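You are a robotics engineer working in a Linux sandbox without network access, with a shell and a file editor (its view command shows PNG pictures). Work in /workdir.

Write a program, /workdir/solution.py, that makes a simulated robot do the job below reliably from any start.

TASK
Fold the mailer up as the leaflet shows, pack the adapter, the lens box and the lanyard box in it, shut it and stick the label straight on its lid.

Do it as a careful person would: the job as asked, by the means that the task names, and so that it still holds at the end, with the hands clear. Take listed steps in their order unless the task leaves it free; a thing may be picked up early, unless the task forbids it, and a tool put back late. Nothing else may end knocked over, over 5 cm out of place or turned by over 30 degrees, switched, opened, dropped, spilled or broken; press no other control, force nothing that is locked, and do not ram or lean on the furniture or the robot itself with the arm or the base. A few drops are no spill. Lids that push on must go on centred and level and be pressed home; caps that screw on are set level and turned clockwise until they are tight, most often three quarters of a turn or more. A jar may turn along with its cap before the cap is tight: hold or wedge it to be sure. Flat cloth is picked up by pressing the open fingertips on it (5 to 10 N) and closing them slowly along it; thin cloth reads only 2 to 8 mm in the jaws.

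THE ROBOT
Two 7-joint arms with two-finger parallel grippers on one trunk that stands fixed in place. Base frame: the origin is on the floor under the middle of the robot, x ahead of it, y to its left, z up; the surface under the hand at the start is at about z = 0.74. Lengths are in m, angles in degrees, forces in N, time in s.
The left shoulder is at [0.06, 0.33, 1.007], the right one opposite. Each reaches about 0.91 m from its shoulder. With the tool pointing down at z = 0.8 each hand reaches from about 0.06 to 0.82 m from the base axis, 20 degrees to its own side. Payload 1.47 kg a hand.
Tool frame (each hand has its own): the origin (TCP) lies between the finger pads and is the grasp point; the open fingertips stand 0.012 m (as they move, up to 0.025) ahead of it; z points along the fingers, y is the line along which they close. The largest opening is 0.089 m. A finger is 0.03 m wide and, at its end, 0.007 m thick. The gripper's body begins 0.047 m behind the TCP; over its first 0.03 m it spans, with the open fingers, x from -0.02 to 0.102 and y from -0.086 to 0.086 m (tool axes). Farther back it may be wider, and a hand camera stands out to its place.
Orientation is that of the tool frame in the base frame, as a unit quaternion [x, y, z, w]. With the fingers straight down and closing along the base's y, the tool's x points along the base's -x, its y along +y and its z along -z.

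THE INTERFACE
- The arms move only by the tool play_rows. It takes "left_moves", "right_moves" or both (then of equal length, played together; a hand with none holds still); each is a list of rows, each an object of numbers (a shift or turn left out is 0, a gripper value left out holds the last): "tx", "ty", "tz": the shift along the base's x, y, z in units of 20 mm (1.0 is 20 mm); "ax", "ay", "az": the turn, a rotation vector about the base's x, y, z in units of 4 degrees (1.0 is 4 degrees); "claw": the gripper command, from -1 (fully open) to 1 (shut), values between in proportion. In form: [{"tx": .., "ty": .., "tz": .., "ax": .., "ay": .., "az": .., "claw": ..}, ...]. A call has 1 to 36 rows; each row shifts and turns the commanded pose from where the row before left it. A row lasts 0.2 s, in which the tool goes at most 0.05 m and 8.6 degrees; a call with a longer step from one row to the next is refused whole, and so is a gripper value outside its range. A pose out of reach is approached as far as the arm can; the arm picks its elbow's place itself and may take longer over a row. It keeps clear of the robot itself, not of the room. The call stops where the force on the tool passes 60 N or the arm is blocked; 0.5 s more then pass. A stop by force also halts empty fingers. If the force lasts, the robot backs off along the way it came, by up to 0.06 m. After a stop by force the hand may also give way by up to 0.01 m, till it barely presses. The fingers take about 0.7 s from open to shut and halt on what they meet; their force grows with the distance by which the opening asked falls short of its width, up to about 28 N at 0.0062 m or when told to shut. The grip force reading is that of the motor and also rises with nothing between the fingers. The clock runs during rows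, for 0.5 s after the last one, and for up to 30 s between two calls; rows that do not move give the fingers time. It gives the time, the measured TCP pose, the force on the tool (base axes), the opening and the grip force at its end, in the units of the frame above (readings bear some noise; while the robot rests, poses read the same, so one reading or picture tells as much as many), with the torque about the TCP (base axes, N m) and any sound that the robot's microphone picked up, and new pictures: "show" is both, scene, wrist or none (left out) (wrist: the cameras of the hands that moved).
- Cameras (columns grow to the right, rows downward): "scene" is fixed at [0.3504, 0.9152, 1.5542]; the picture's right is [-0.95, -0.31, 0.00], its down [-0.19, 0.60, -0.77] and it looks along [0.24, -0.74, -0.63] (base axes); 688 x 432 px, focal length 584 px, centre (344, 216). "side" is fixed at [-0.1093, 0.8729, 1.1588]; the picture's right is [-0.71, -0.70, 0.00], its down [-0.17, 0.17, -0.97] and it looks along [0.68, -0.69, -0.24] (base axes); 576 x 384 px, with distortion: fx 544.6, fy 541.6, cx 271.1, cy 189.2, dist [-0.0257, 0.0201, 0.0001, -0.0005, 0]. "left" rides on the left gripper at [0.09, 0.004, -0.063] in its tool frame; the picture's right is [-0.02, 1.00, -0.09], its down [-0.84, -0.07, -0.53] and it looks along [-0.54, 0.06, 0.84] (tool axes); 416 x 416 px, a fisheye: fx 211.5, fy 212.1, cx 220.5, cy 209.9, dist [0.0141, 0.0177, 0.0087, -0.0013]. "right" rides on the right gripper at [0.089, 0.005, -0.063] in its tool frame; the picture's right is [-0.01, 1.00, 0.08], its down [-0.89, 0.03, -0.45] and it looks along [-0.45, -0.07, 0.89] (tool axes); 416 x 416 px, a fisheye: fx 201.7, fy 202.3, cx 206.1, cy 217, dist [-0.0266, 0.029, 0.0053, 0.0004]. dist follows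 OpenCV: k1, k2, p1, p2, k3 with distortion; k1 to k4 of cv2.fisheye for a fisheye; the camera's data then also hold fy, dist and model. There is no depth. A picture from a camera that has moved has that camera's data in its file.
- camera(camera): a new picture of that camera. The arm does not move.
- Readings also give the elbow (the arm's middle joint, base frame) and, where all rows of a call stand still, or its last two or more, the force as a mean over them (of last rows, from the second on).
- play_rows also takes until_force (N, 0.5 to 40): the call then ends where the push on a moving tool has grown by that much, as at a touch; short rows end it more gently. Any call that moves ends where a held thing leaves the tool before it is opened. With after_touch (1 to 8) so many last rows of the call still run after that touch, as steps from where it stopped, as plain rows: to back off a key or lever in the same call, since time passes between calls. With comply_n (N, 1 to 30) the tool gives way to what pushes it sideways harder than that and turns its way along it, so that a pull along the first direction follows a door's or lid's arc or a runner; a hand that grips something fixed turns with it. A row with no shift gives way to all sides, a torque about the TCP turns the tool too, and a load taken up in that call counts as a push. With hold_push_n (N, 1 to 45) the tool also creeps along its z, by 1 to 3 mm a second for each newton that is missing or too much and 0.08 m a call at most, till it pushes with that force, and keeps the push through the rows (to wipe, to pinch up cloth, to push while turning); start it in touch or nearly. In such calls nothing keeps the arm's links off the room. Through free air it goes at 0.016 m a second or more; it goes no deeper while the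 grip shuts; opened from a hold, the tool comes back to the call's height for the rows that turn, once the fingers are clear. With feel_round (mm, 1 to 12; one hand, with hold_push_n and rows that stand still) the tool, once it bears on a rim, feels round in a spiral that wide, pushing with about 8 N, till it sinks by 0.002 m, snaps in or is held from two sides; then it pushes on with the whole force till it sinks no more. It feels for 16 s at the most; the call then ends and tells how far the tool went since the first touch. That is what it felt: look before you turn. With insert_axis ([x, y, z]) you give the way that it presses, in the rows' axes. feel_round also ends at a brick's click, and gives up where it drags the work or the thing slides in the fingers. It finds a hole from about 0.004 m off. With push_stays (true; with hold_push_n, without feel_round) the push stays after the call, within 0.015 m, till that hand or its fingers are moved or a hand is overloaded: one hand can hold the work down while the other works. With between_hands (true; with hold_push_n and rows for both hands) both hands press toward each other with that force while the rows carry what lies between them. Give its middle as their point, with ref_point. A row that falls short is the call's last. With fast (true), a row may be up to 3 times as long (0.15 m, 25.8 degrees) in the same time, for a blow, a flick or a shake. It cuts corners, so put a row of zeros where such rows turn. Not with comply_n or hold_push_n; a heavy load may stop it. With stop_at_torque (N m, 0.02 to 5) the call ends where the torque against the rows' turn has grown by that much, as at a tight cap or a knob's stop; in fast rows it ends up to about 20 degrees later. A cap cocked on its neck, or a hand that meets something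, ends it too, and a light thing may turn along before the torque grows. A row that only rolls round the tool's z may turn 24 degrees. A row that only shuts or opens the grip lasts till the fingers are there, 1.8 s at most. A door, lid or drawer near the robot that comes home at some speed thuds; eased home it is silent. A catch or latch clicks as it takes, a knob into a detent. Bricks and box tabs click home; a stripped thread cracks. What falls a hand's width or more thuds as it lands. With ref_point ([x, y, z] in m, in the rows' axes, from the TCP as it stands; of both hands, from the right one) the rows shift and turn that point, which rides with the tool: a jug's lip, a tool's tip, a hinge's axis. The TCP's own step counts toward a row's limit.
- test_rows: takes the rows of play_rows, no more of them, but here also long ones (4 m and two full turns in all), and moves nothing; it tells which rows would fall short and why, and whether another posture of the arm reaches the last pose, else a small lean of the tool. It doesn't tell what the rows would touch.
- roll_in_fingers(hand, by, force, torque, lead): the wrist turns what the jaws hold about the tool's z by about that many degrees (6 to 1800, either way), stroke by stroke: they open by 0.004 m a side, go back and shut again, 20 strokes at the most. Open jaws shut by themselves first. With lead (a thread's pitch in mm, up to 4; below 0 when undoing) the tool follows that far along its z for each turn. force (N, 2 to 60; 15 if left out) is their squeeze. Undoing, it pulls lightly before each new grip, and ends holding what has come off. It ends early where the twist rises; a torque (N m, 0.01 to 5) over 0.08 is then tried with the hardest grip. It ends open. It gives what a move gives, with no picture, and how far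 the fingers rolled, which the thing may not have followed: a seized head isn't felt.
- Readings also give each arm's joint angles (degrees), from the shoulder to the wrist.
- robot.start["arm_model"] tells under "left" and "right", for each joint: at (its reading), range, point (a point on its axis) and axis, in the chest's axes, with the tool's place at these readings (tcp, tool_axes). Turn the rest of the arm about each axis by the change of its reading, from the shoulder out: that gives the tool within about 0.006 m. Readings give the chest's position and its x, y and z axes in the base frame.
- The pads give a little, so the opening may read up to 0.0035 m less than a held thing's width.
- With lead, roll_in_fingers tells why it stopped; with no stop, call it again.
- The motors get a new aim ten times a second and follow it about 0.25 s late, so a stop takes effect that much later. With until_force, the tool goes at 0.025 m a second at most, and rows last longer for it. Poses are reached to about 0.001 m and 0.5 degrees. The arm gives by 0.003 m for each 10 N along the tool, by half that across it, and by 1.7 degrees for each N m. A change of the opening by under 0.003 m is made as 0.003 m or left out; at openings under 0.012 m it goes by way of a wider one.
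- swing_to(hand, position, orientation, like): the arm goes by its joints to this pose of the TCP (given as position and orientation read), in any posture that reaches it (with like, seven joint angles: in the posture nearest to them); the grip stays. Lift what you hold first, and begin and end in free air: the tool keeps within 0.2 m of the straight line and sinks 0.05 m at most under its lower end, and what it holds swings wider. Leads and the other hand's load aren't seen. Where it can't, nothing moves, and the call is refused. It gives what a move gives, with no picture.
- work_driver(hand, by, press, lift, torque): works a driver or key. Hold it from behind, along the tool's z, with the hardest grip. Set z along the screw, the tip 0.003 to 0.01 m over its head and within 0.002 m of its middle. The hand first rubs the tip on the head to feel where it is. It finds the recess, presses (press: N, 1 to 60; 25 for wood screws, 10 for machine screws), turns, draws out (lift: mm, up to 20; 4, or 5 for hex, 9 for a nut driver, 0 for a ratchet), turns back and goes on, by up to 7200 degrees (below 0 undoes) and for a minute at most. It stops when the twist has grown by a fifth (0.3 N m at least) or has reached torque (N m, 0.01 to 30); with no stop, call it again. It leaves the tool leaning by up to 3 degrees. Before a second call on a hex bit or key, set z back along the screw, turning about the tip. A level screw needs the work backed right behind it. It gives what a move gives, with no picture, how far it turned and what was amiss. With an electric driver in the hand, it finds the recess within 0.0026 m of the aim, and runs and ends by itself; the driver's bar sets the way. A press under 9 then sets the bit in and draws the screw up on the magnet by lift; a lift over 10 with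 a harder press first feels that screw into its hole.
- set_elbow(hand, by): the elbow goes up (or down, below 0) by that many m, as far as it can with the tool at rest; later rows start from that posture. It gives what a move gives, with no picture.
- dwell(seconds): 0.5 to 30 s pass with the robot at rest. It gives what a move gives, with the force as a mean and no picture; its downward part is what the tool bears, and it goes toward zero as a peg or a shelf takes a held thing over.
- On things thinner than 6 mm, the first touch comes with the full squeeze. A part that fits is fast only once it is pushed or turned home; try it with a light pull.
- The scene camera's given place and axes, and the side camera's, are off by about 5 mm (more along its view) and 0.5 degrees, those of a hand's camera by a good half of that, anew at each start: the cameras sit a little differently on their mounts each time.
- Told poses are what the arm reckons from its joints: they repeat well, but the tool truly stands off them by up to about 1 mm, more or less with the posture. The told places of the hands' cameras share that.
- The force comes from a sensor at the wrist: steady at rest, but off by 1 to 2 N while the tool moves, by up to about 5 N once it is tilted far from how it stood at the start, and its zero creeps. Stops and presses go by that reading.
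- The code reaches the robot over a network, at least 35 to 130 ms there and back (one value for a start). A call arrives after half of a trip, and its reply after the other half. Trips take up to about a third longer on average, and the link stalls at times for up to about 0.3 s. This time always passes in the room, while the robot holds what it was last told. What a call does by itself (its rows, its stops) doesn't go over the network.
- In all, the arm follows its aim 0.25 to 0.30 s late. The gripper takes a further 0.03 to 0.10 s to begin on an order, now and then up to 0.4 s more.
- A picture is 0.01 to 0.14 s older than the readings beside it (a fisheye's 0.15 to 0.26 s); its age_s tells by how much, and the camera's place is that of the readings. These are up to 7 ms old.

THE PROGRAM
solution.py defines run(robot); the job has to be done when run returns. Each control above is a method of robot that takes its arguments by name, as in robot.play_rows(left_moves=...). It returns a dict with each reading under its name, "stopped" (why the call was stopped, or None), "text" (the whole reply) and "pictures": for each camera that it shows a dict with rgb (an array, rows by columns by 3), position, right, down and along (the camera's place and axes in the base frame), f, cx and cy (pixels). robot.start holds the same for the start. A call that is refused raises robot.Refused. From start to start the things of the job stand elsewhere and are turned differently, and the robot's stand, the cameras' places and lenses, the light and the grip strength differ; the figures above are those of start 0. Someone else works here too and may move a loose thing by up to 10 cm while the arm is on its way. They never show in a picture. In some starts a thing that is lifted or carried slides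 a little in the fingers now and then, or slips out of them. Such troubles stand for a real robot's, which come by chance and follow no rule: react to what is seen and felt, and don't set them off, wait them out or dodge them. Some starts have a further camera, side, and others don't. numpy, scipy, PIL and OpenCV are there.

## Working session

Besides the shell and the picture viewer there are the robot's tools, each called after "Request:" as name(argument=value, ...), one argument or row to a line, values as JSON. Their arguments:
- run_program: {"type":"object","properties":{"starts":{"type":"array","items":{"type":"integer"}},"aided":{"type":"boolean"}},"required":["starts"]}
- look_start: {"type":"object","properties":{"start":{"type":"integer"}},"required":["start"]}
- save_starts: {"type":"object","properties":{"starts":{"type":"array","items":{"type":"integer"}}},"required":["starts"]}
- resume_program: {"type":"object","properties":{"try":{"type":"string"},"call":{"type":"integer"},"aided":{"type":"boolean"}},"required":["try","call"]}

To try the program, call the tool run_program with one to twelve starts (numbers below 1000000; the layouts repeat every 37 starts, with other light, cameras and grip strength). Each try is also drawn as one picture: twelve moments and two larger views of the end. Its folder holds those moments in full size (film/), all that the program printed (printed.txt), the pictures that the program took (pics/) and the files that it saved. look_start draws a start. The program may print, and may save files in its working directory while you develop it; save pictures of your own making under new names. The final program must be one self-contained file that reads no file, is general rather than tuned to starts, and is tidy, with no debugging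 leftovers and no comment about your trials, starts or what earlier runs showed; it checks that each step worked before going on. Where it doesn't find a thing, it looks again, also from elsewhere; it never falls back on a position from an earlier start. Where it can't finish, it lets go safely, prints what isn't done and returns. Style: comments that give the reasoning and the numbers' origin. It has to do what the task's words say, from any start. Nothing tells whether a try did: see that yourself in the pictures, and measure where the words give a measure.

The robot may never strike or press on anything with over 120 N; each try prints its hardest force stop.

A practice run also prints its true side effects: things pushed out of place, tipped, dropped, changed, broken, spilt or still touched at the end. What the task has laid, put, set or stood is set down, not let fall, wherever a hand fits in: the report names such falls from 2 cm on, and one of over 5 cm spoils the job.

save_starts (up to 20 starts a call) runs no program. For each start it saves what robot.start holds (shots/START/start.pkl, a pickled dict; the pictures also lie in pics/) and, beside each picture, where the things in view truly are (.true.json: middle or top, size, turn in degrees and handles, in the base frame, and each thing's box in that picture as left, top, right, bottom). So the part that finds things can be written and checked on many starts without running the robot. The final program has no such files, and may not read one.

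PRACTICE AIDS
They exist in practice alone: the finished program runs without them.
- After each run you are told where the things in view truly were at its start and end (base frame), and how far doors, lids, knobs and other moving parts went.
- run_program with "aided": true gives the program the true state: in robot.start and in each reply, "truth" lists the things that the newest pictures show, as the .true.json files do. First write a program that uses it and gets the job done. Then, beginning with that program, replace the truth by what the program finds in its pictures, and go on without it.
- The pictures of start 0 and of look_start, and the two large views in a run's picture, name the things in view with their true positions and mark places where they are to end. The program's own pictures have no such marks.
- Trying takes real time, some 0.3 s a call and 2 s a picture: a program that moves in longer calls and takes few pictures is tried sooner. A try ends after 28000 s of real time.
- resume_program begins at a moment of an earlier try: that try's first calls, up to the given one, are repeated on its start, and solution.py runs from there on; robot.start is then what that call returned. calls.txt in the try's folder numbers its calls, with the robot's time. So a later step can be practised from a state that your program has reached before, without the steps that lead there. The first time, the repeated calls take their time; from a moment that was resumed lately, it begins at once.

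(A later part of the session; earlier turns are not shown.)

```bash
cd /workdir && wc -l src/*.py && cat src/g_pack.py
```

```text
    98 src/a_head.py
   261 src/b_arm.py
    78 src/c_model.py
   325 src/d_vision.py
   137 src/e_plan.py
   684 src/f_job.py
   393 src/g_pack.py
  1976 total


# ---------------------------------------------------------------- packing

PACK_LEAN = -12  # leaning toward its camera keeps the hand off the upright lid
PACK_V = 3.0  # the tuck needs the room along the front wall
SLACK = 4.5  # by which the jaws open to let go between neighbours
HIGH_GRIP = 17.5  # a finger is twice as thick from 9 mm up; that part has to stay above the lens box
WALL_ROOM = 57.0  # farther out, the outer finger's link would meet the side wall

# The jaws across a frame's u, leaned so far, with their tips so high over it and so wide.
Grip = namedtuple("Grip", "frame lean height width")


class Packing(Bench):
    """The left hand lays the three things side by side across the mailer."""

    def on_tray(self, points):
        return np.all(np.abs(frame_of(self.tray).local(points)[..., :2]) < size_of(self.tray)[:2] / 2)

    def find_item(self, name, views):
        """It lies on its broad face or, if it has fallen and looks too narrow, on its side."""
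        width, length, height = ITEMS[name]
        for size in ((width, length, height), (height, length, width)):
            values, views = self.find(name, self.lookouts(-1, views), name, block_shape,
                                      sized(self.table + TRAY_FLOOR, size), ITEM_SPREADS, 15)
            values["z"] = self.table + TRAY_FLOOR * self.on_tray(frame_of(values).origin)
            values = fit_edges(views, name, block_shape, values, ITEM_SPREADS, values).values
            if values["width"] > 0.8 * width:
                break
        return values

    def over_item(self, frame, lean, height, back=0.0, opening=0.0, **details):
        """The jaws across a frame's u, with their tips so high, and drawn back so far."""
        tool = aim(-90, 0, lean)
        return self.at(-1, height * UP - back * tool[:, 2], tool, opening, frame, **details)

    def choose_grip(self, item):
        """The frame and lean of the grip that the box needs or, where that is out of
        reach, of one that leans far toward the shoulder; and the measure that it spans."""
        arm, wing = self.hands.arms["left"], self.frame.point((-105, 30, 0))
        for lean, quarter in ((PACK_LEAN, 0), (25, 0), (25, 90), (45, 0), (45, 90), (60, 0), (60, 90)):
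            options = []
            for half in (0, 180):
                frame = Frame(frame_of(item).origin, item["yaw"] + quarter + half)
                postures = [arm.posture(*self.over_item(frame, lean, height)[:2]) for height in (10, 105)]
                if all(miss < 1 and abs(joints[6]) < 172 for joints, miss in postures):
                    camera_on_wing = np.linalg.norm(frame.point((0, -95, 0)) - wing) < 75
                    options.append((camera_on_wing, abs(postures[0][0][6]), half, frame))
            if options:
                return min(options)[-1], lean, "length" if quarter else "width"
        raise Trouble("it lies out of reach")

    def approach(self, name):
        """Comes down over a thing, looking again from just above it. Returns the grip for it."""
        self.park(-1)
        item = self.find_item(name, [self.look(-1)])
        for _ in range(4):
            frame, lean, span = self.choose_grip(item)
            self.travel(-1, self.over_item(frame, lean, 15, 70, item[span] + 11), 125)
< truncated lines 150-203 >
    def slot(self, u, v=PACK_V):
        return Frame(self.frame.point((u, v, CARD)), self.mailer["yaw"])

    def over_box(self, u, height=102, v=-10, opening=None):
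        """The left hand above the mailer's walls and in front of its lid."""
        way = self.over_item(self.slot(u, v), PACK_LEAN, height, 0, 40 if opening is None else opening)
        return way._replace(opening=opening)

    def watch_box(self):
        """The right hand looks into the mailer, unless it holds it and does so already."""
        if self.hands.fingertips("right")[2] > self.table + BOX_TOP + 20:
            self.travel(1, self.at(1, (190, 0, 135), aim(180, 45)))
        return self.locate(1, "front", "back", "lid")

    def in_box(self, name):
        """A thing's place (u, v) if it lies in the mailer, else None. In that
        shade only its top shows its colour, and a wall may hide half of it."""
        view, (width, length, height) = self.watch_box(), ITEMS[name]
        spots = np.array(list(product(range(-80, 81), range(-44, 45), [CARD + height])))
        seen = spots[sample(view.mask(name), view.project(self.frame.point(spots))) > 0.5]
        print("in box", len(seen) / width / length, seen.mean(axis=0) if len(seen) else 0)
        return tuple(seen.mean(axis=0)[:2]) if len(seen) > width * length / 4 else None

    def take(self, name):
        """Picks a thing up wherever it lies; after a slip, that may be in the mailer."""
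        self.carried.clear()
        fallen = self.grip and self.in_box(name)
        if fallen:
            room = WALL_ROOM - self.widths[name] / 2 - 2
            u = np.clip(fallen[0], -room, room)
            self.travel(-1, self.over_box(-210, v=-40), 120)
            self.go(-1, [self.over_box(-130, v=-20), self.over_box(u)])
            self.pick(name, Grip(self.slot(u, fallen[1]), PACK_LEAN, self.grip.height, self.widths[name]), 14)
            self.go(-1, [self.over_box(u)], carrying=True)
            return
        self.pick(name, self.approach(name))
        if self.grip.lean != PACK_LEAN:
            self.fetch_nearer()
            self.pick(name, self.approach(name))

    def pack(self, name):
        """The first two go to the right and the left end, the last between them."""
        if not (self.carried and self.holding() and self.grip.lean == PACK_LEAN):
            if self.carried and self.holding():
                self.put_back(-1)
            self.take(name)
        width = self.grip.width
        u = (WALL_ROOM - width / 2, width / 2 - WALL_ROOM, self.gap_middle())[len(self.packed)]
        self.travel(-1, self.over_box(-210, v=-40), 120, carrying=True)
        self.watch_box()
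        check(self.holding(), f"the {name} has slipped out")
        self.go(-1, [self.over_box(-130, v=-20), self.over_box(u), self.over_box(u, 85, -5)], stride=30, carrying=True); self.note('over', -1)
        self.set_down(self.slot(u))
        self.leave_box(u)
        check(self.in_box(name), f"the {name} is not in the mailer")
        self.packed[name], self.grip = width, None

    def leave_box(self, u):
        self.go(-1, [self.over_box(u), self.over_box(-130, v=-20), self.over_box(-210, v=-40)])

    def gap_middle(self):
        right, left = [*self.packed.values(), 0, 0][:2]
        return (left - right) / 2

    def make_room(self, name):
        """Opening the jaws between the first two pushes them nearer to the walls
        than a hand could set them, so that the last fits with a finger on each
        side. They go no farther, since the lid's wings come down along the walls.
        From here on the right hand keeps the mailer from sliding."""
        def jaws(opening, height=HIGH_GRIP - 2.3):  # tilted, so that one finger reaches the low lanyard box
            return self.at(-1, height * UP, aim(-90, -5, PACK_LEAN), opening, self.slot(u))

        self.approach(name)
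        u, wide = self.gap_middle(), self.widths[name] + 1 + SLACK  # its round edges make it look 1 mm narrower
        self.travel(-1, self.over_box(-210, v=-40, opening=0), 120)
        self.watch_box()
        on_wall = partial(self.at, 1, tool=aim(180, 55), corner=DOWN)
        self.go(1, [on_wall((89, 0, BOX_TOP + 25)), on_wall((89, 0, BOX_TOP + 6), rows=3),
                    on_wall((89, 0, BOX_TOP), push=10 * DOWN, rows=5), PAUSE]); self.note('held', 1)
        self.watch_box()
        self.go(-1, [self.over_box(-130, v=-20), self.over_box(u, opening=0), jaws(0, 48)])
        check(not self.go(-1, [jaws(0)], until_force=5), "there is no gap in the mailer")
        self.go(-1, [jaws(opening) for opening in arc(14, wide, 6)] + [PAUSE, jaws(wide - 6), jaws(wide - 6, 40)]); self.note('spread', -1)
        self.leave_box(u)


# ---------------------------------------------------------------- the label

# The label's front 20 mm stand out over the feeder's edge, and it bends there.
# Held by that tab at a steep pitch, the rest of it can lie flat on the lid.
TAB_CORNER = vec(35, -10, 0)  # in the label's frame: on that line, near the right end
TAB = 20.0
LAYING_PITCH = 40  # steeper, the wrist would be straight; flatter, the hand would meet the lid
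HANGING = LAYING_PITCH + 5  # the label droops a little


class Labelling(Bench):
    """The right hand brings the label and the left one presses it on."""

    def find_label(self):
        """From in front of the feeder, the white label has the dark all round it."""
        for _ in range(3):
            label = frame_of(self.feeder)
            self.travel(1, self.at(1, (65, -50, 135), aim(180, 10, -10), OPEN, label))
            self.feeder, _ = self.find("label", self.lookouts(1, [self.look(1)]), "dark", feeder_shape,
                                       self.feeder, FEEDER_SPREADS, 50)
            if np.linalg.norm(frame_of(self.feeder).origin - label.origin) < 15:
                break
        return Frame(frame_of(self.feeder).point(LABEL_HEIGHT * UP), self.feeder["yaw"])

    def at_tab(self, frame, root, pitch, turned=np.eye(3), back=0.0, opening=0.0, **details):
        """The lower pad under the raised tab, 4 mm short of its root."""
        tool = turned @ aim(180, 0, pitch - 90)
        return self.at(1, root - (4 + back) * tool[:, 2], tool, opening, frame, pad=FORWARD, **details)

    def under_tab(self, label, pitch, scooped=0.0, back=0.0, **details):
        """The open jaws with the lower pad below the tab, which it passed 5.5 mm
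        from its edge. When fully `scooped`, it has raised the tab by half the pitch."""
        v, z = -TAB * sin(pitch / 2) * vec(sin(pitch), cos(pitch))
        dip = (TAB * (sin(pitch) - sin(pitch / 2)) + 5.5) / cos(pitch)
        opening = (4 + dip - z) / cos(pitch)  # the upper finger stays above the label
        return self.at_tab(label, TAB_CORNER + (0, v, z - dip * (1 - scooped)), pitch,
                           back=back, opening=opening, **details)

    def choose_pitch(self, label):
        """The wrist should not be straight, nor a joint near its stop; with the
        elbow past 172 degrees the arm meets itself. A pitch is tried only once."""
        def unease(pitch):
            posture, above = self.hands.arms["right"].posture, self.under_tab(label, pitch, back=70)
            joints, miss = posture(*self.at_tab(label, TAB_CORNER, pitch)[:2])
            elbow = posture(np.r_[above.position[:2], self.table + 150], above.tool)[0][3]
            return (10 * miss + lack(abs(joints[5]), 30) + lack(180 - np.abs(joints), 25).sum()
                    + 8 * lack(180 - elbow, 10) + 1000 * (pitch in self.pitches) - pitch / 100)

        self.pitches.append(min((25, 35, 45, 55), key=unease))
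        print("pitch", self.pitches[-1])
        return self.pitches[-1]

    def peel_label(self):
        """The lower finger raises the tab half way from below before the jaws
        shut, since a push on its edge would buckle it. Pulled by its middle,
        the label clings harder than the feeder weighs; by a corner it peels off."""
        def jaws(v=0.0, z=0.0, roll=0.0, **details):
            return self.at_tab(label, TAB_CORNER + (0, v, z), pitch, turn((0, -1, 0), roll), **details)

        label = self.find_label()
        pitch = self.choose_pitch(label)
        under = partial(self.under_tab, label, pitch)
        self.travel(1, under(back=70), 150)
        self.go(1, [under(rows=6), PAUSE]); self.note('under', 1)
        idle = self.hands.force("right")
        self.go(1, [under(1, rows=4), jaws(-1, opening=under().opening / 2, rows=4), jaws(rows=5), PAUSE]); self.note('pinched', 1)
        for lift in (3, 6, 9, 12):
            self.go(1, [jaws(0, lift, lift / 3, rows=3), PAUSE])
            check(np.linalg.norm(self.hands.force("right") - idle) < 12, "the label does not peel off")
        self.carried[1] = jaws(FEEDER_MIDDLE[1], 3); self.note('lifted', 1)
        self.go(1, [jaws(15, 35), jaws(15, 75)], stride=12)

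    def see_label(self, middle, tilt, spreads):
        """By how much the label is turned and shifted from a place in the
        mailer's frame, or None if it doesn't hide the lid there."""
        view = self.look(-1)
        expected = {**self.mailer, **dict(zip(("u", "v", "height"), middle)), "turn": 0.0, "tilt": tilt}
        seen = fit([view], "card", labelled_shape, expected, {**spreads, "u": 6, "v": 6, "turn": 6}).values
        hidden = view.draw(mailer_shape(seen, view))[1] - view.draw(labelled_shape(seen, view))[1]
        print("label", seen["u"] - middle[0], seen["v"] - middle[1], seen["turn"], cv2.mean(1 - view.mask("card"), hidden & view.known)[0])
        shift = vec(seen["u"], seen["v"], seen["height"]) - middle
        if cv2.mean(1 - view.mask("card"), hidden & view.known)[0] < 0.7 or np.linalg.norm(shift) > 30:
            return None
        return seen["turn"], shift

    def watch_lid(self):
        self.travel(-1, self.at(-1, (75, 55, 135), aim(165, 25, 3)))

    def dab(self, u, v):
        """Waypoints on which the left fingertips press a point of the label."""
        def above(z, **details):
            return self.at(-1, (-LABEL_U - u, v, BOX_TOP + z), aim(180, 25, 8), corner=DOWN, **details)

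        return [above(15), above(1, rows=3), above(-1, push=10 * DOWN, rows=2), stay(1), above(15, rows=2)]

    def lay_label(self):
        """Holds the label over the lid and lines it up by what the other hand
        sees. Its far edge comes down first and the rest is lowered round that
        edge; the other hand presses it on before the jaws let go."""
        def root(slope, lift=0.0):
            length = LABEL_SIZE[1] / 2 - TAB_CORNER[1]
            return vec(LABEL_U, LABEL_SIZE[1] / 2 - length * cos(slope), BOX_TOP + length * sin(slope) + lift)

        def jaws(slope, lift=0.0, **details):
            turned = turn(tilt @ UP, -askew)
            corner = root(slope, lift) + turned @ (TAB_CORNER * (1, 0, 0) - off)
            return self.at_tab(self.frame, corner, LAYING_PITCH, turned, **details)

        if not self.carried:
            self.peel_label()
        tilt, askew, off = turn((-1, 0, 0), HANGING), 0.0, np.zeros(3)
        self.watch_lid()
        self.locate(-1)
        self.travel(1, jaws(HANGING, 30), 170)
        for _ in range(3):
            self.go(1, [jaws(HANGING, 12, rows=3)]); self.note('over', -1)
            seen = self.see_label(root(HANGING, 12) - tilt @ (TAB_CORNER * (0, 1, 0)), tilt, {})
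            if seen is None:
                self.carried.clear()
                raise Trouble("the label is not in the jaws")
            if abs(seen[0]) < 2 and np.linalg.norm(seen[1]) < 5:  # the pinch is surer than that
                break
            askew, off = askew + seen[0], off + seen[1]
        self.go(1, [jaws(slope) for slope in arc(HANGING + 14, 0, 8)] + [jaws(0, push=3 * DOWN), PAUSE]); self.note('laid', -1)
        *down, up = self.dab(5, 12)
        self.go(-1, down); self.note('tacked', -1)
        self.carried.clear()
        # The glue holds the lower pad too. It gets time to take on the lid, and the pad slides off slowly.
        self.go(1, [jaws(0, 1, opening=12, rows=2), stay(2.4), jaws(0, 1, back=14, opening=12, rows=14),
                    jaws(0, 1, back=35, opening=12, rows=4), jaws(0, 40, back=80, opening=12)]); self.note('off', -1)
        self.go(-1, [up])

    def press_label(self):
        """The last dab is on the lid's front edge, which these presses may have eased."""
        self.park(1)
        self.travel(-1, self.dab(-10, 10)[0], 100)
        spots = (0, 10), (26, 18), (24, -18), (-24, -18), (-LABEL_U, -38)
        self.go(-1, [way for spot in spots for way in self.dab(*spot)])
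        self.watch_lid(); self.note('end', -1)
        seen = self.see_label(vec(LABEL_U, 0, BOX_TOP), np.eye(3), MAILER_SPREADS)
        check(seen, "the label is not on the lid")
        check(abs(seen[0]) < 5, "the label is askew")


# ---------------------------------------------------------------- the job

TRIES = 4


class Job(Folding, Packing, Labelling):
    def steps(self):
        """In the leaflet's order."""
        return [("find the things", self.survey),
                ("lay the blank ready", self.place_blank),
                ("raise the front wall", self.raise_front),
                ("crease the front wall", self.crease_front),
                ("fold the back wall", self.fold_back),
                ("fold the left side", partial(self.fold_side, -1)),
                ("fold the right side", partial(self.fold_side, 1)),
                ("pack the lens box", partial(self.pack, "lens box")),
                ("pack the lanyard box", partial(self.pack, "lanyard box")),
                ("make room for the adapter", partial(self.make_room, "adapter")),
                ("pack the adapter", partial(self.pack, "adapter")),
                ("fold the right wing", partial(self.fold_wing, 1)),
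                ("fold the left wing", partial(self.fold_wing, -1)),
                ("crease the tuck", self.crease_tuck),
                ("shut the lid", self.shut_lid),
                ("lay the label on the lid", self.lay_label),
                ("press the label on straight", self.press_label)]

    def attempt(self, name, step, tries=TRIES):
        """Each step begins by looking, so it can be tried again from wherever it failed."""
        for _ in range(tries):
            try:
                step()
                return True
            except (Trouble, self.robot.Refused) as trouble:
                print(f"Trying to {name}: {trouble}.")
                self.let_go()
        return False


def run(robot):
    job = Job(robot)
    steps = job.steps()
    while steps and job.attempt(*steps[0]):
        steps.pop(0)
    for side in list(job.carried):
        job.attempt("put back what is in hand", partial(job.put_back, side), 1)
    for side in HAND:
        job.attempt("take a hand clear", partial(job.park, side))
    print("Not done: " + "; ".join(name for name, _ in steps) if steps else "The mailer is packed, shut and labelled.")
```

```bash
cd /workdir && sed -n 50,112p src/g_pack.py; cat src/a_head.py
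```

```text
            if options:
                return min(options)[-1], lean, "length" if quarter else "width"
        raise Trouble("it lies out of reach")

    def approach(self, name):
        """Comes down over a thing, looking again from just above it. Returns the grip for it."""
        self.park(-1)
        item = self.find_item(name, [self.look(-1)])
        for _ in range(4):
            frame, lean, span = self.choose_grip(item)
            self.travel(-1, self.over_item(frame, lean, 15, 70, item[span] + 11), 125)
            seen, item = item, self.find_item(name, [self.look(-1)])
            turned = wrap(item["yaw"] - seen["yaw"], 180)
            if np.linalg.norm(frame_of(item).origin - frame.origin) < 12 and abs(turned) < 12:
                frame = Frame(frame_of(item).origin, frame.yaw + turned)
                corner = 3 if self.on_tray(frame.point(SQUARE * (item[span] + 38, 42, 0))) else 7  # to clear its rim
                height = HIGH_GRIP if len(self.packed) == 2 else item["height"] - 17
                self.widths[name] = item["width"]
                return Grip(frame, lean, max(height, corner + FINGER[0] * abs(sin(lean))), item[span])
        raise Trouble(f"the {name} keeps moving")

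    def pick(self, name, grip, spare=11):
        """A weak carton dents from 9 N and cracks at 13 N, or under a fast
        closing. It is squeezed with some 3 N for each mm asked beyond its width."""
        jaws, wide = partial(self.over_item, *grip[:3]), grip.width + spare
        self.go(-1, [jaws(45, wide)])
        if self.go(-1, [jaws(0, wide)], until_force=6):  # late on the way, that is only the tray
            short = np.linalg.norm(self.hands.position("left") - jaws(0, wide).position)
            check(short < 7, f"the fingers met something beside the {name}")
            grip = grip._replace(height=grip.height + short)
            jaws = partial(self.over_item, *grip[:3])
        for opening in np.arange(grip.width - 4.3, 10, -3.1):  # the jaws make no step under 3 mm
            self.go(-1, [jaws(0, grip.width)._replace(opening=each) for each in arc(wide, opening, 4)])
            wide = opening
            if self.hands.squeeze("left") > 3:
                break
        self.grip = grip._replace(width=self.hands.opening("left") + 0.5); self.note(f'gripped {name} seen {grip.width:.1f} g{self.hands.squeeze("left")}', -1)
        check(self.holding(), f"the {name} is not in the jaws")
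        self.carried[-1] = jaws(0, grip.width)
        self.go(-1, [self.shifted(-1, 45 * UP, rows=3)], carrying=True)

    def holding(self):
        """Empty jaws that stand part open read under 0.5 N."""
        return self.hands.squeeze("left") > 1.2

    def set_down(self, frame):
        """Lowers the thing to touch. If that comes early, it sits askew in the
        jaws or something is in the way, and it is put back to be taken anew."""
        _, lean, height, width = self.grip
        jaws = partial(self.over_item, frame, lean)
        self.go(-1, [jaws(z, 0, width)._replace(opening=None) for z in (height + 14, height - 2)],
                until_force=4, carrying=True); self.note('set', -1)
        if frame.local(self.hands.fingertips("left"))[2] > height + 16:
            self.put_back(-1)
            raise Trouble("it met something on the way down")
        del self.carried[-1]
        self.go(-1, [Way(self.hands.position("left")), Way(opening=width + SLACK), PAUSE])
        self.go(-1, [jaws(height + 25, 0, width + SLACK, rows=3), jaws(height + 25, 65, width + SLACK)])

    def fetch_nearer(self):
        """Sets a far thing down on the clearest table in easy reach."""
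        frame, lean, height, width = self.grip
        spot = Frame(self.plan.free_spot(self.frame), self.facing(-1, frame.origin)[0].yaw + 180)
"""Folds a mailer, packs three things in it, shuts it and sticks the label on.

The hands' cameras find everything by laying a model's silhouette on their
pictures; the table's height is felt. Every move is written in the frame of the
thing that it works on, as last seen. Each step looks first and checks its
result, and is tried again if that is wanting. Units: mm, degrees, N and s.
"""

import re
from collections import namedtuple
from functools import partial
from itertools import chain, product

import cv2
import numpy as np
from scipy import ndimage, sparse
from scipy.sparse.csgraph import dijkstra
from scipy.spatial.transform import Rotation

HANDS = ("left", "right")
HAND = {-1: "left", 1: "right"}  # the hand that serves each side of the mailer
UP = np.array([0.0, 0.0, 1.0])
DOWN = -UP


class Trouble(Exception):
    """A step did not work; the text says which."""


# ---------------------------------------------------------------- geometry

def vec(*values):
    return np.array(values, float)


def unit(v):
    v = np.asarray(v, float)
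    return v / np.linalg.norm(v, axis=-1, keepdims=True)


def sin(degrees):
    return np.sin(np.radians(degrees))


def cos(degrees):
    return np.cos(np.radians(degrees))


def heading(x, y):
    return np.degrees(np.arctan2(y, x))


def wrap(degrees, period=360):
    return (degrees + period / 2) % period - period / 2


def turn(axis, degrees):
    """Rotation matrix about a unit axis."""
    return cv2.Rodrigues(np.asarray(axis, float) * np.radians(degrees))[0]


def turn_between(first, second):
    """Rotation vector, in degrees, that takes one orientation to the other."""
    return Rotation.from_matrix(second @ first.T).as_rotvec(degrees=True)


def from_rotvec(degrees):
    return cv2.Rodrigues(np.radians(np.asarray(degrees, float)))[0]


def aim(camera, lean_u=0.0, lean_v=0.0):
    """Tool orientation: fingers down and the hand's camera toward the heading
    `camera`, then the wrist leaned over toward +u and +v by so many degrees."""
    upright = turn(UP, camera) @ np.diag([1.0, -1.0, -1.0])
    return from_rotvec([-lean_v, lean_u, 0]) @ upright


class Frame:
    """A level frame (u, v, z) with its origin on the table. With side = -1 it
    is mirrored in u, so that one description of a move serves both hands."""

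    def __init__(self, origin, yaw, side=1):
        self.origin, self.yaw, self.side = np.array(origin, float), float(yaw), side
        self.axes = turn(UP, yaw) @ np.diag([side, 1.0, 1.0])

    def mirrored(self, side):
        return Frame(self.origin, self.yaw, side)

    def point(self, local):
        return self.origin + np.asarray(local, float) @ self.axes.T

    def local(self, point):
        return (np.asarray(point, float) - self.origin) @ self.axes

    def orient(self, tool):
        return self.axes @ tool @ np.diag([1.0, self.side, 1.0])
```

```bash
cd /workdir && cat src/b_arm.py
```

```text
# ---------------------------------------------------------------- the arms

OPEN = 88.8  # the jaws' largest opening
WRIST = 270.0  # from the fingertips back to the wrist
FINGER = vec(15, 6.5)  # half a fingertip's width, and its thickness
# N m per radian at each joint, from pressing the hands on a table and
# comparing the commanded with the measured pose.
JOINT_STIFFNESS = vec(900, 1250, 900, 850, 850, 700, 700)
TOOL_GIVE = vec(0.15, 0.15, 0.3)  # mm per N along the tool's axes (data sheet)

# A commanded TCP pose, the jaws' opening and the least number of rows to it.
Way = namedtuple("Way", "position tool opening rows", defaults=(None, None, None, 1))
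PAUSE = Way(rows=2)  # two still rows make the force reading a mean
SHORT = re.compile(r"out of reach.*?short by ([\d.]+) m and ([\d.]+) degrees")


def finger_length(opening):
    """How far the fingertips stand ahead of the TCP: 12 mm when open; they
    swing on 55 mm links that then stand 35.5 mm out and 42 mm ahead."""
    return 12.0 - 42.0 + np.sqrt(55.0**2 - (35.5 - (OPEN - opening) / 2) ** 2)


class Arm:
    """Kinematics of one arm, from the model that the robot gives."""

    def __init__(self, start, hand):
        model = start["arm_model"][hand]
        chest = np.array(start["chest position"])
        self.zero = np.array(model["at"])
        self.limits = np.array(model["range"]).T + [[3], [-3]]
        self.limits[0, 3] = 35.0  # the elbow is stretched at about 23 degrees; keep some bend
        self.limits[:, 6] = -720, 720  # the last joint is wrapped into its range afterwards
        self.points = 1000 * (np.array(model["point"]) + chest)
        self.axes = unit(model["axis"])
        self.tcp = 1000 * (np.array(model["tcp"]) + chest)
        self.tool = Rotation.from_matrix(np.array(model["tool_axes"]).T).as_matrix()
        self.shoulder = self.points[0]

    def forward(self, joints):
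        """TCP, tool orientation, and a point on and the axis of each joint."""
        rotation, shift, points, axes = np.eye(3), np.zeros(3), [], []
        for point, axis, angle in zip(self.points, self.axes, joints - self.zero):
            points.append(rotation @ point + shift)
            axes.append(rotation @ axis)
            step = turn(axis, angle)
            shift = shift + rotation @ (point - step @ point)
            rotation = rotation @ step
        return rotation @ self.tcp + shift, rotation @ self.tool, np.array(points), np.array(axes)

    def solve(self, position, tool, joints, tidy=False):
        """Joint angles for a pose, near the given ones, and the miss in mm.
        With `tidy`, the spare freedom keeps the elbow up and the last joint
        off its stops."""
        joints = np.array(joints, float)
        for count in range(45):
            tcp, now, points, axes = self.forward(joints)
            error = np.r_[position - tcp, 300 * np.radians(turn_between(now, tool))]
            tidying = tidy and count < 25
            if np.linalg.norm(error) < 0.1 and not tidying:
                break
            jacobian = np.vstack([np.cross(axes, tcp - points).T, 300 * axes.T])
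            for _ in range(2):  # the second time without joints that press on a stop
                inverse = jacobian.T @ np.linalg.inv(jacobian @ jacobian.T + 100 * np.eye(6))
                step = np.degrees(inverse @ error)
                jacobian[:, joints == np.where(step < 0, *self.limits)] = 0
            if tidying:
                wish = np.zeros(7)
                wish[2] = -0.3 * joints[2]
                wish[6] = np.clip(joints[6], -150, 150) - joints[6]
                step += wish - inverse @ jacobian @ wish
            joints = np.clip(joints + step * min(1.0, 20 / (np.abs(step).max() + 1e-9)), *self.limits)
        return joints, np.linalg.norm(error)

    def posture(self, position, tool):
        """The elbow-up joint angles for a pose, and the miss in mm."""
        wrist = position - 250 * tool[:, 2] - self.shoulder
        seed = vec(heading(*wrist[:2]) * self.axes[0, 2], 20, 0, 95, 0, 65, 0)
        now = self.forward(seed)
        seed[6] = turn_between(now[1], tool) @ now[3][6]
        joints, _ = self.solve(position, tool, seed)
        joints[6] = wrap(joints[6])
        return self.solve(position, tool, joints, tidy=True)

    def give(self, joints, force):
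        """How far the TCP yields to a force on the tool."""
        tcp, tool, points, axes = self.forward(joints)
        jacobian = np.cross(axes, tcp - points).T
        in_joints = jacobian @ (jacobian.T @ force / JOINT_STIFFNESS) / 1000
        return in_joints + tool @ (tool.T @ force * TOOL_GIVE)


class Hands:
    """Moves the hands through waypoints. Rows are steps from the commanded
    pose, which differs from the measured one under load, so it is tracked."""

    def __init__(self, robot):
        self.robot, self.reply = robot, robot.start
        self.arms = {hand: Arm(robot.start, hand) for hand in HANDS}
        self.command = {hand: Way(self.position(hand), self.tool(hand), self.opening(hand))
                        for hand in HANDS}
        self.clicks = 0

    def call(self, control, **arguments):
        self.reply = control(**arguments)
        self.clicks += "click" in self.reply["text"]

    def position(self, hand):
        return 1000 * np.array(self.reply[hand + "_position"])

    def tool(self, hand):
        return Rotation.from_quat(self.reply[hand + "_orientation"]).as_matrix()

    def opening(self, hand):
        return 1000 * self.reply[hand + "_gripper_width"]

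    def force(self, hand):
        return np.array(self.reply[hand + "_ft_force"])

    def squeeze(self, hand):
        return self.reply[hand + "_grasp_force"]

    def joints(self, hand):
        return np.array(self.reply[hand + "_joint angles"])

    def fingertips(self, hand):
        return self.position(hand) + self.tool(hand)[:, 2] * finger_length(self.opening(hand))

    def balls(self, looking):
        """Middles and radii of balls that cover what a hand's camera sees of the arms."""
        balls = []
        for hand in HANDS:
            tip, (_, across, along) = self.fingertips(hand), self.tool(hand).T
            for (back, out, radius), sign in product(((8, 3, 21), (24, 6, 21), (42, 8, 23), (66, 14, 28)), (-1, 1)):
                balls.append((tip - back * along + sign * (self.opening(hand) / 2 + out) * across, radius))
            balls += [(tip - 112 * along + out * across, 50) for out in (-45, -15, 15, 45)]
            if hand != looking:
                wrist, elbow = tip - WRIST * along, 1000 * np.array(self.reply[hand + "_elbow"])
                balls += [(tip - 100 * along + out * self.tool(hand)[:, 0], 28) for out in (60, 95)]
                balls += [(place, 60) for place in np.linspace(tip - 150 * along, wrist, 4)]
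                balls += [(place, 70) for place in np.linspace(wrist, elbow, 7)]
        return balls

    def way(self, hand, frame, tip, tool, opening=0.0, pad=None, corner=None, push=None, rows=1):
        """The waypoint that puts the middle between the fingertips at `tip`.
        With `pad`, a direction, it is the pad's end of the finger on that side,
        and with `corner` the fingertips' foremost corner in that direction."""
        offset = vec(0, 0, finger_length(opening))
        if pad is not None:
            offset[1] = np.sign(pad @ tool[:, 1]) * opening / 2
        if corner is not None:
            offset[:2] = np.clip(10 * (corner @ tool[:, :2]), -1, 1) * (FINGER + (0, opening / 2))
        tool = frame.orient(tool)
        way = Way(frame.point(tip) - tool @ (offset * (1, frame.side, 1)), tool, opening, rows)
        return way if push is None else self.pushing(hand, way, frame.axes @ push)

    def pushing(self, hand, way, force):
        """The waypoint moved as far into the work as makes that force."""
        joints, _ = self.arms[hand].solve(way.position, way.tool, self.joints(hand))
        return way._replace(position=way.position + self.arms[hand].give(joints, force))

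    def _steps(self, hand, ways, stride):
        """One waypoint a row; a row may turn 8.6 degrees at the most. Going down
        is slow, so that the force stop acts in time if something is in the way."""
        last, steps = self.command[hand], []
        for way in ways:
            way = Way(*(old if new is None else new for old, new in zip(last, way)))
            shift, rotvec = way.position - last.position, turn_between(last.tool, way.tool)
            rows = int(np.ceil(max(way.rows, np.linalg.norm(shift) / stride, -shift[2] / 16,
                                   np.linalg.norm(rotvec) / 8.4) - 1e-6))
            for part in np.arange(1, rows + 1) / rows:
                steps.append(Way(last.position + part * shift, from_rotvec(part * rotvec) @ last.tool,
                                 last.opening + part * (way.opening - last.opening)))
            last = way
        return steps

    @staticmethod
    def _row(last, way):
        values = np.r_[(way.position - last.position) / 20, turn_between(last.tool, way.tool) / 4]
        row = dict(zip(("tx", "ty", "tz", "ax", "ay", "az"), values.tolist()))
        if abs(way.opening - last.opening) > 1e-6:
            row["claw"] = float(np.clip(1 - 2 * way.opening / OPEN, -1, 1))
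        return row

    def move(self, paths, stride=40.0, carrying=False, **options):
        """Plays {hand: waypoints}. Returns why it was stopped, or None.

        The robot stops when something leaves its fingers. A flap that they
        only brush counts too, so the move goes on unless `carrying`. It also
        goes on after a row that is only just out of reach, a few times."""
        for _ in range(16):
            if not any(paths.values()):
                return None
            steps = {hand: self._steps(hand, paths.get(hand, []), stride) for hand in HANDS}
            count = min(36, max(map(len, steps.values())))  # a call takes 36 rows
            parts = {hand: [self.command[hand]] + steps[hand][:count] for hand in HANDS}
            parts = {hand: part + part[-1:] * (count + 1 - len(part)) for hand, part in parts.items()}
            rows = {hand + "_moves": [self._row(*pair) for pair in zip(parts[hand], parts[hand][1:])]
                    for hand in HANDS if steps[hand]}
            self.call(self.robot.play_rows, **rows, **options)
            stopped, short = self.reply["stopped"], SHORT.search(self.reply["text"])
            told = re.search(r"row (\d+)", stopped or (short[0] if short else ""))
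            row = int(told[1]) if told else count
            for hand, part in parts.items():
                self.command[hand] = part[row]
                if stopped or f"{hand} hand out of reach" in self.reply["text"]:
                    self._after_stop(hand, stopped or "", part[row - bool(stopped)], part[row])
            if stopped and (carrying or "left the tool" not in stopped):
                return stopped
            if short and (float(short[1]) > 0.015 or float(short[2]) > 12):
                return short[0]
            paths = {hand: [parts[hand][row]] * bool(stopped) + steps[hand][row:] for hand in HANDS}
        return "the way stays out of reach"

    def _after_stop(self, hand, stopped, before, after):
        """Follows what the robot says it has done with the commanded pose."""
        if "row's line" in stopped and not np.allclose(after.position, before.position):
            along = after.position - before.position
            part = (self.position(hand) - before.position) @ along / (along @ along)
            self.command[hand] = after._replace(position=before.position + part * along)
        else:
            self.command[hand] = Way(self.position(hand), self.tool(hand), before.opening)

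    def swing(self, hand, way):
        """Goes by the joints, through free air, to a pose in a tidy posture."""
        like, _ = self.arms[hand].posture(way.position, way.tool)
        if np.abs(like - self.joints(hand)).max() < 20:
            return
        try:
            self.call(self.robot.swing_to, hand=hand, position=(way.position / 1000).tolist(),
                      orientation=Rotation.from_matrix(way.tool).as_quat().tolist(), like=like.tolist())
        except self.robot.Refused:
            return
        if self.reply["stopped"]:
            for each in HANDS:
                self._after_stop(each, self.reply["stopped"], self.command[each], None)
        else:
            self.command[hand] = way._replace(opening=self.command[hand].opening)

    def travel(self, hand, way, height, carrying=False):
        """Goes up to a height, straight across and down to a pose.

        A swing may dip by 80 mm, so the way across is made of rows. They turn
        the tool as evenly turning joints would, which keeps the wrist off its
        stops; a swing on the spot then sets the elbow right."""
        arm, now = self.arms[hand], self.command[hand]
        if (np.linalg.norm(way.position - now.position) < 30
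                and np.abs(arm.posture(way.position, way.tool)[0] - self.joints(hand)).max() < 25):
            return self.move({hand: [way]}, carrying=carrying)
        first, last = (place + UP * max(0, height - place[2]) for place in (now.position, way.position))
        joints, (goal, _) = self.joints(hand), arm.posture(last, way.tool)
        count = int(max(np.abs(goal - joints).max() / 24, np.linalg.norm(last - first) / 120)) + 1
        across = [Way(first + part * (last - first), arm.forward(joints + part * (goal - joints))[1])
                  for part in np.arange(1, count) / count]
        stopped = self.move({hand: [Way(first), *across, way._replace(position=last)]}, carrying=carrying)
        if stopped and "out of reach" not in stopped:
            return stopped
        self.swing(hand, Way(last, way.tool))
        if np.allclose(self.command[hand].position, way.position):
            return None
        return self.move({hand: [way._replace(position=last), way]}, carrying=carrying)
```

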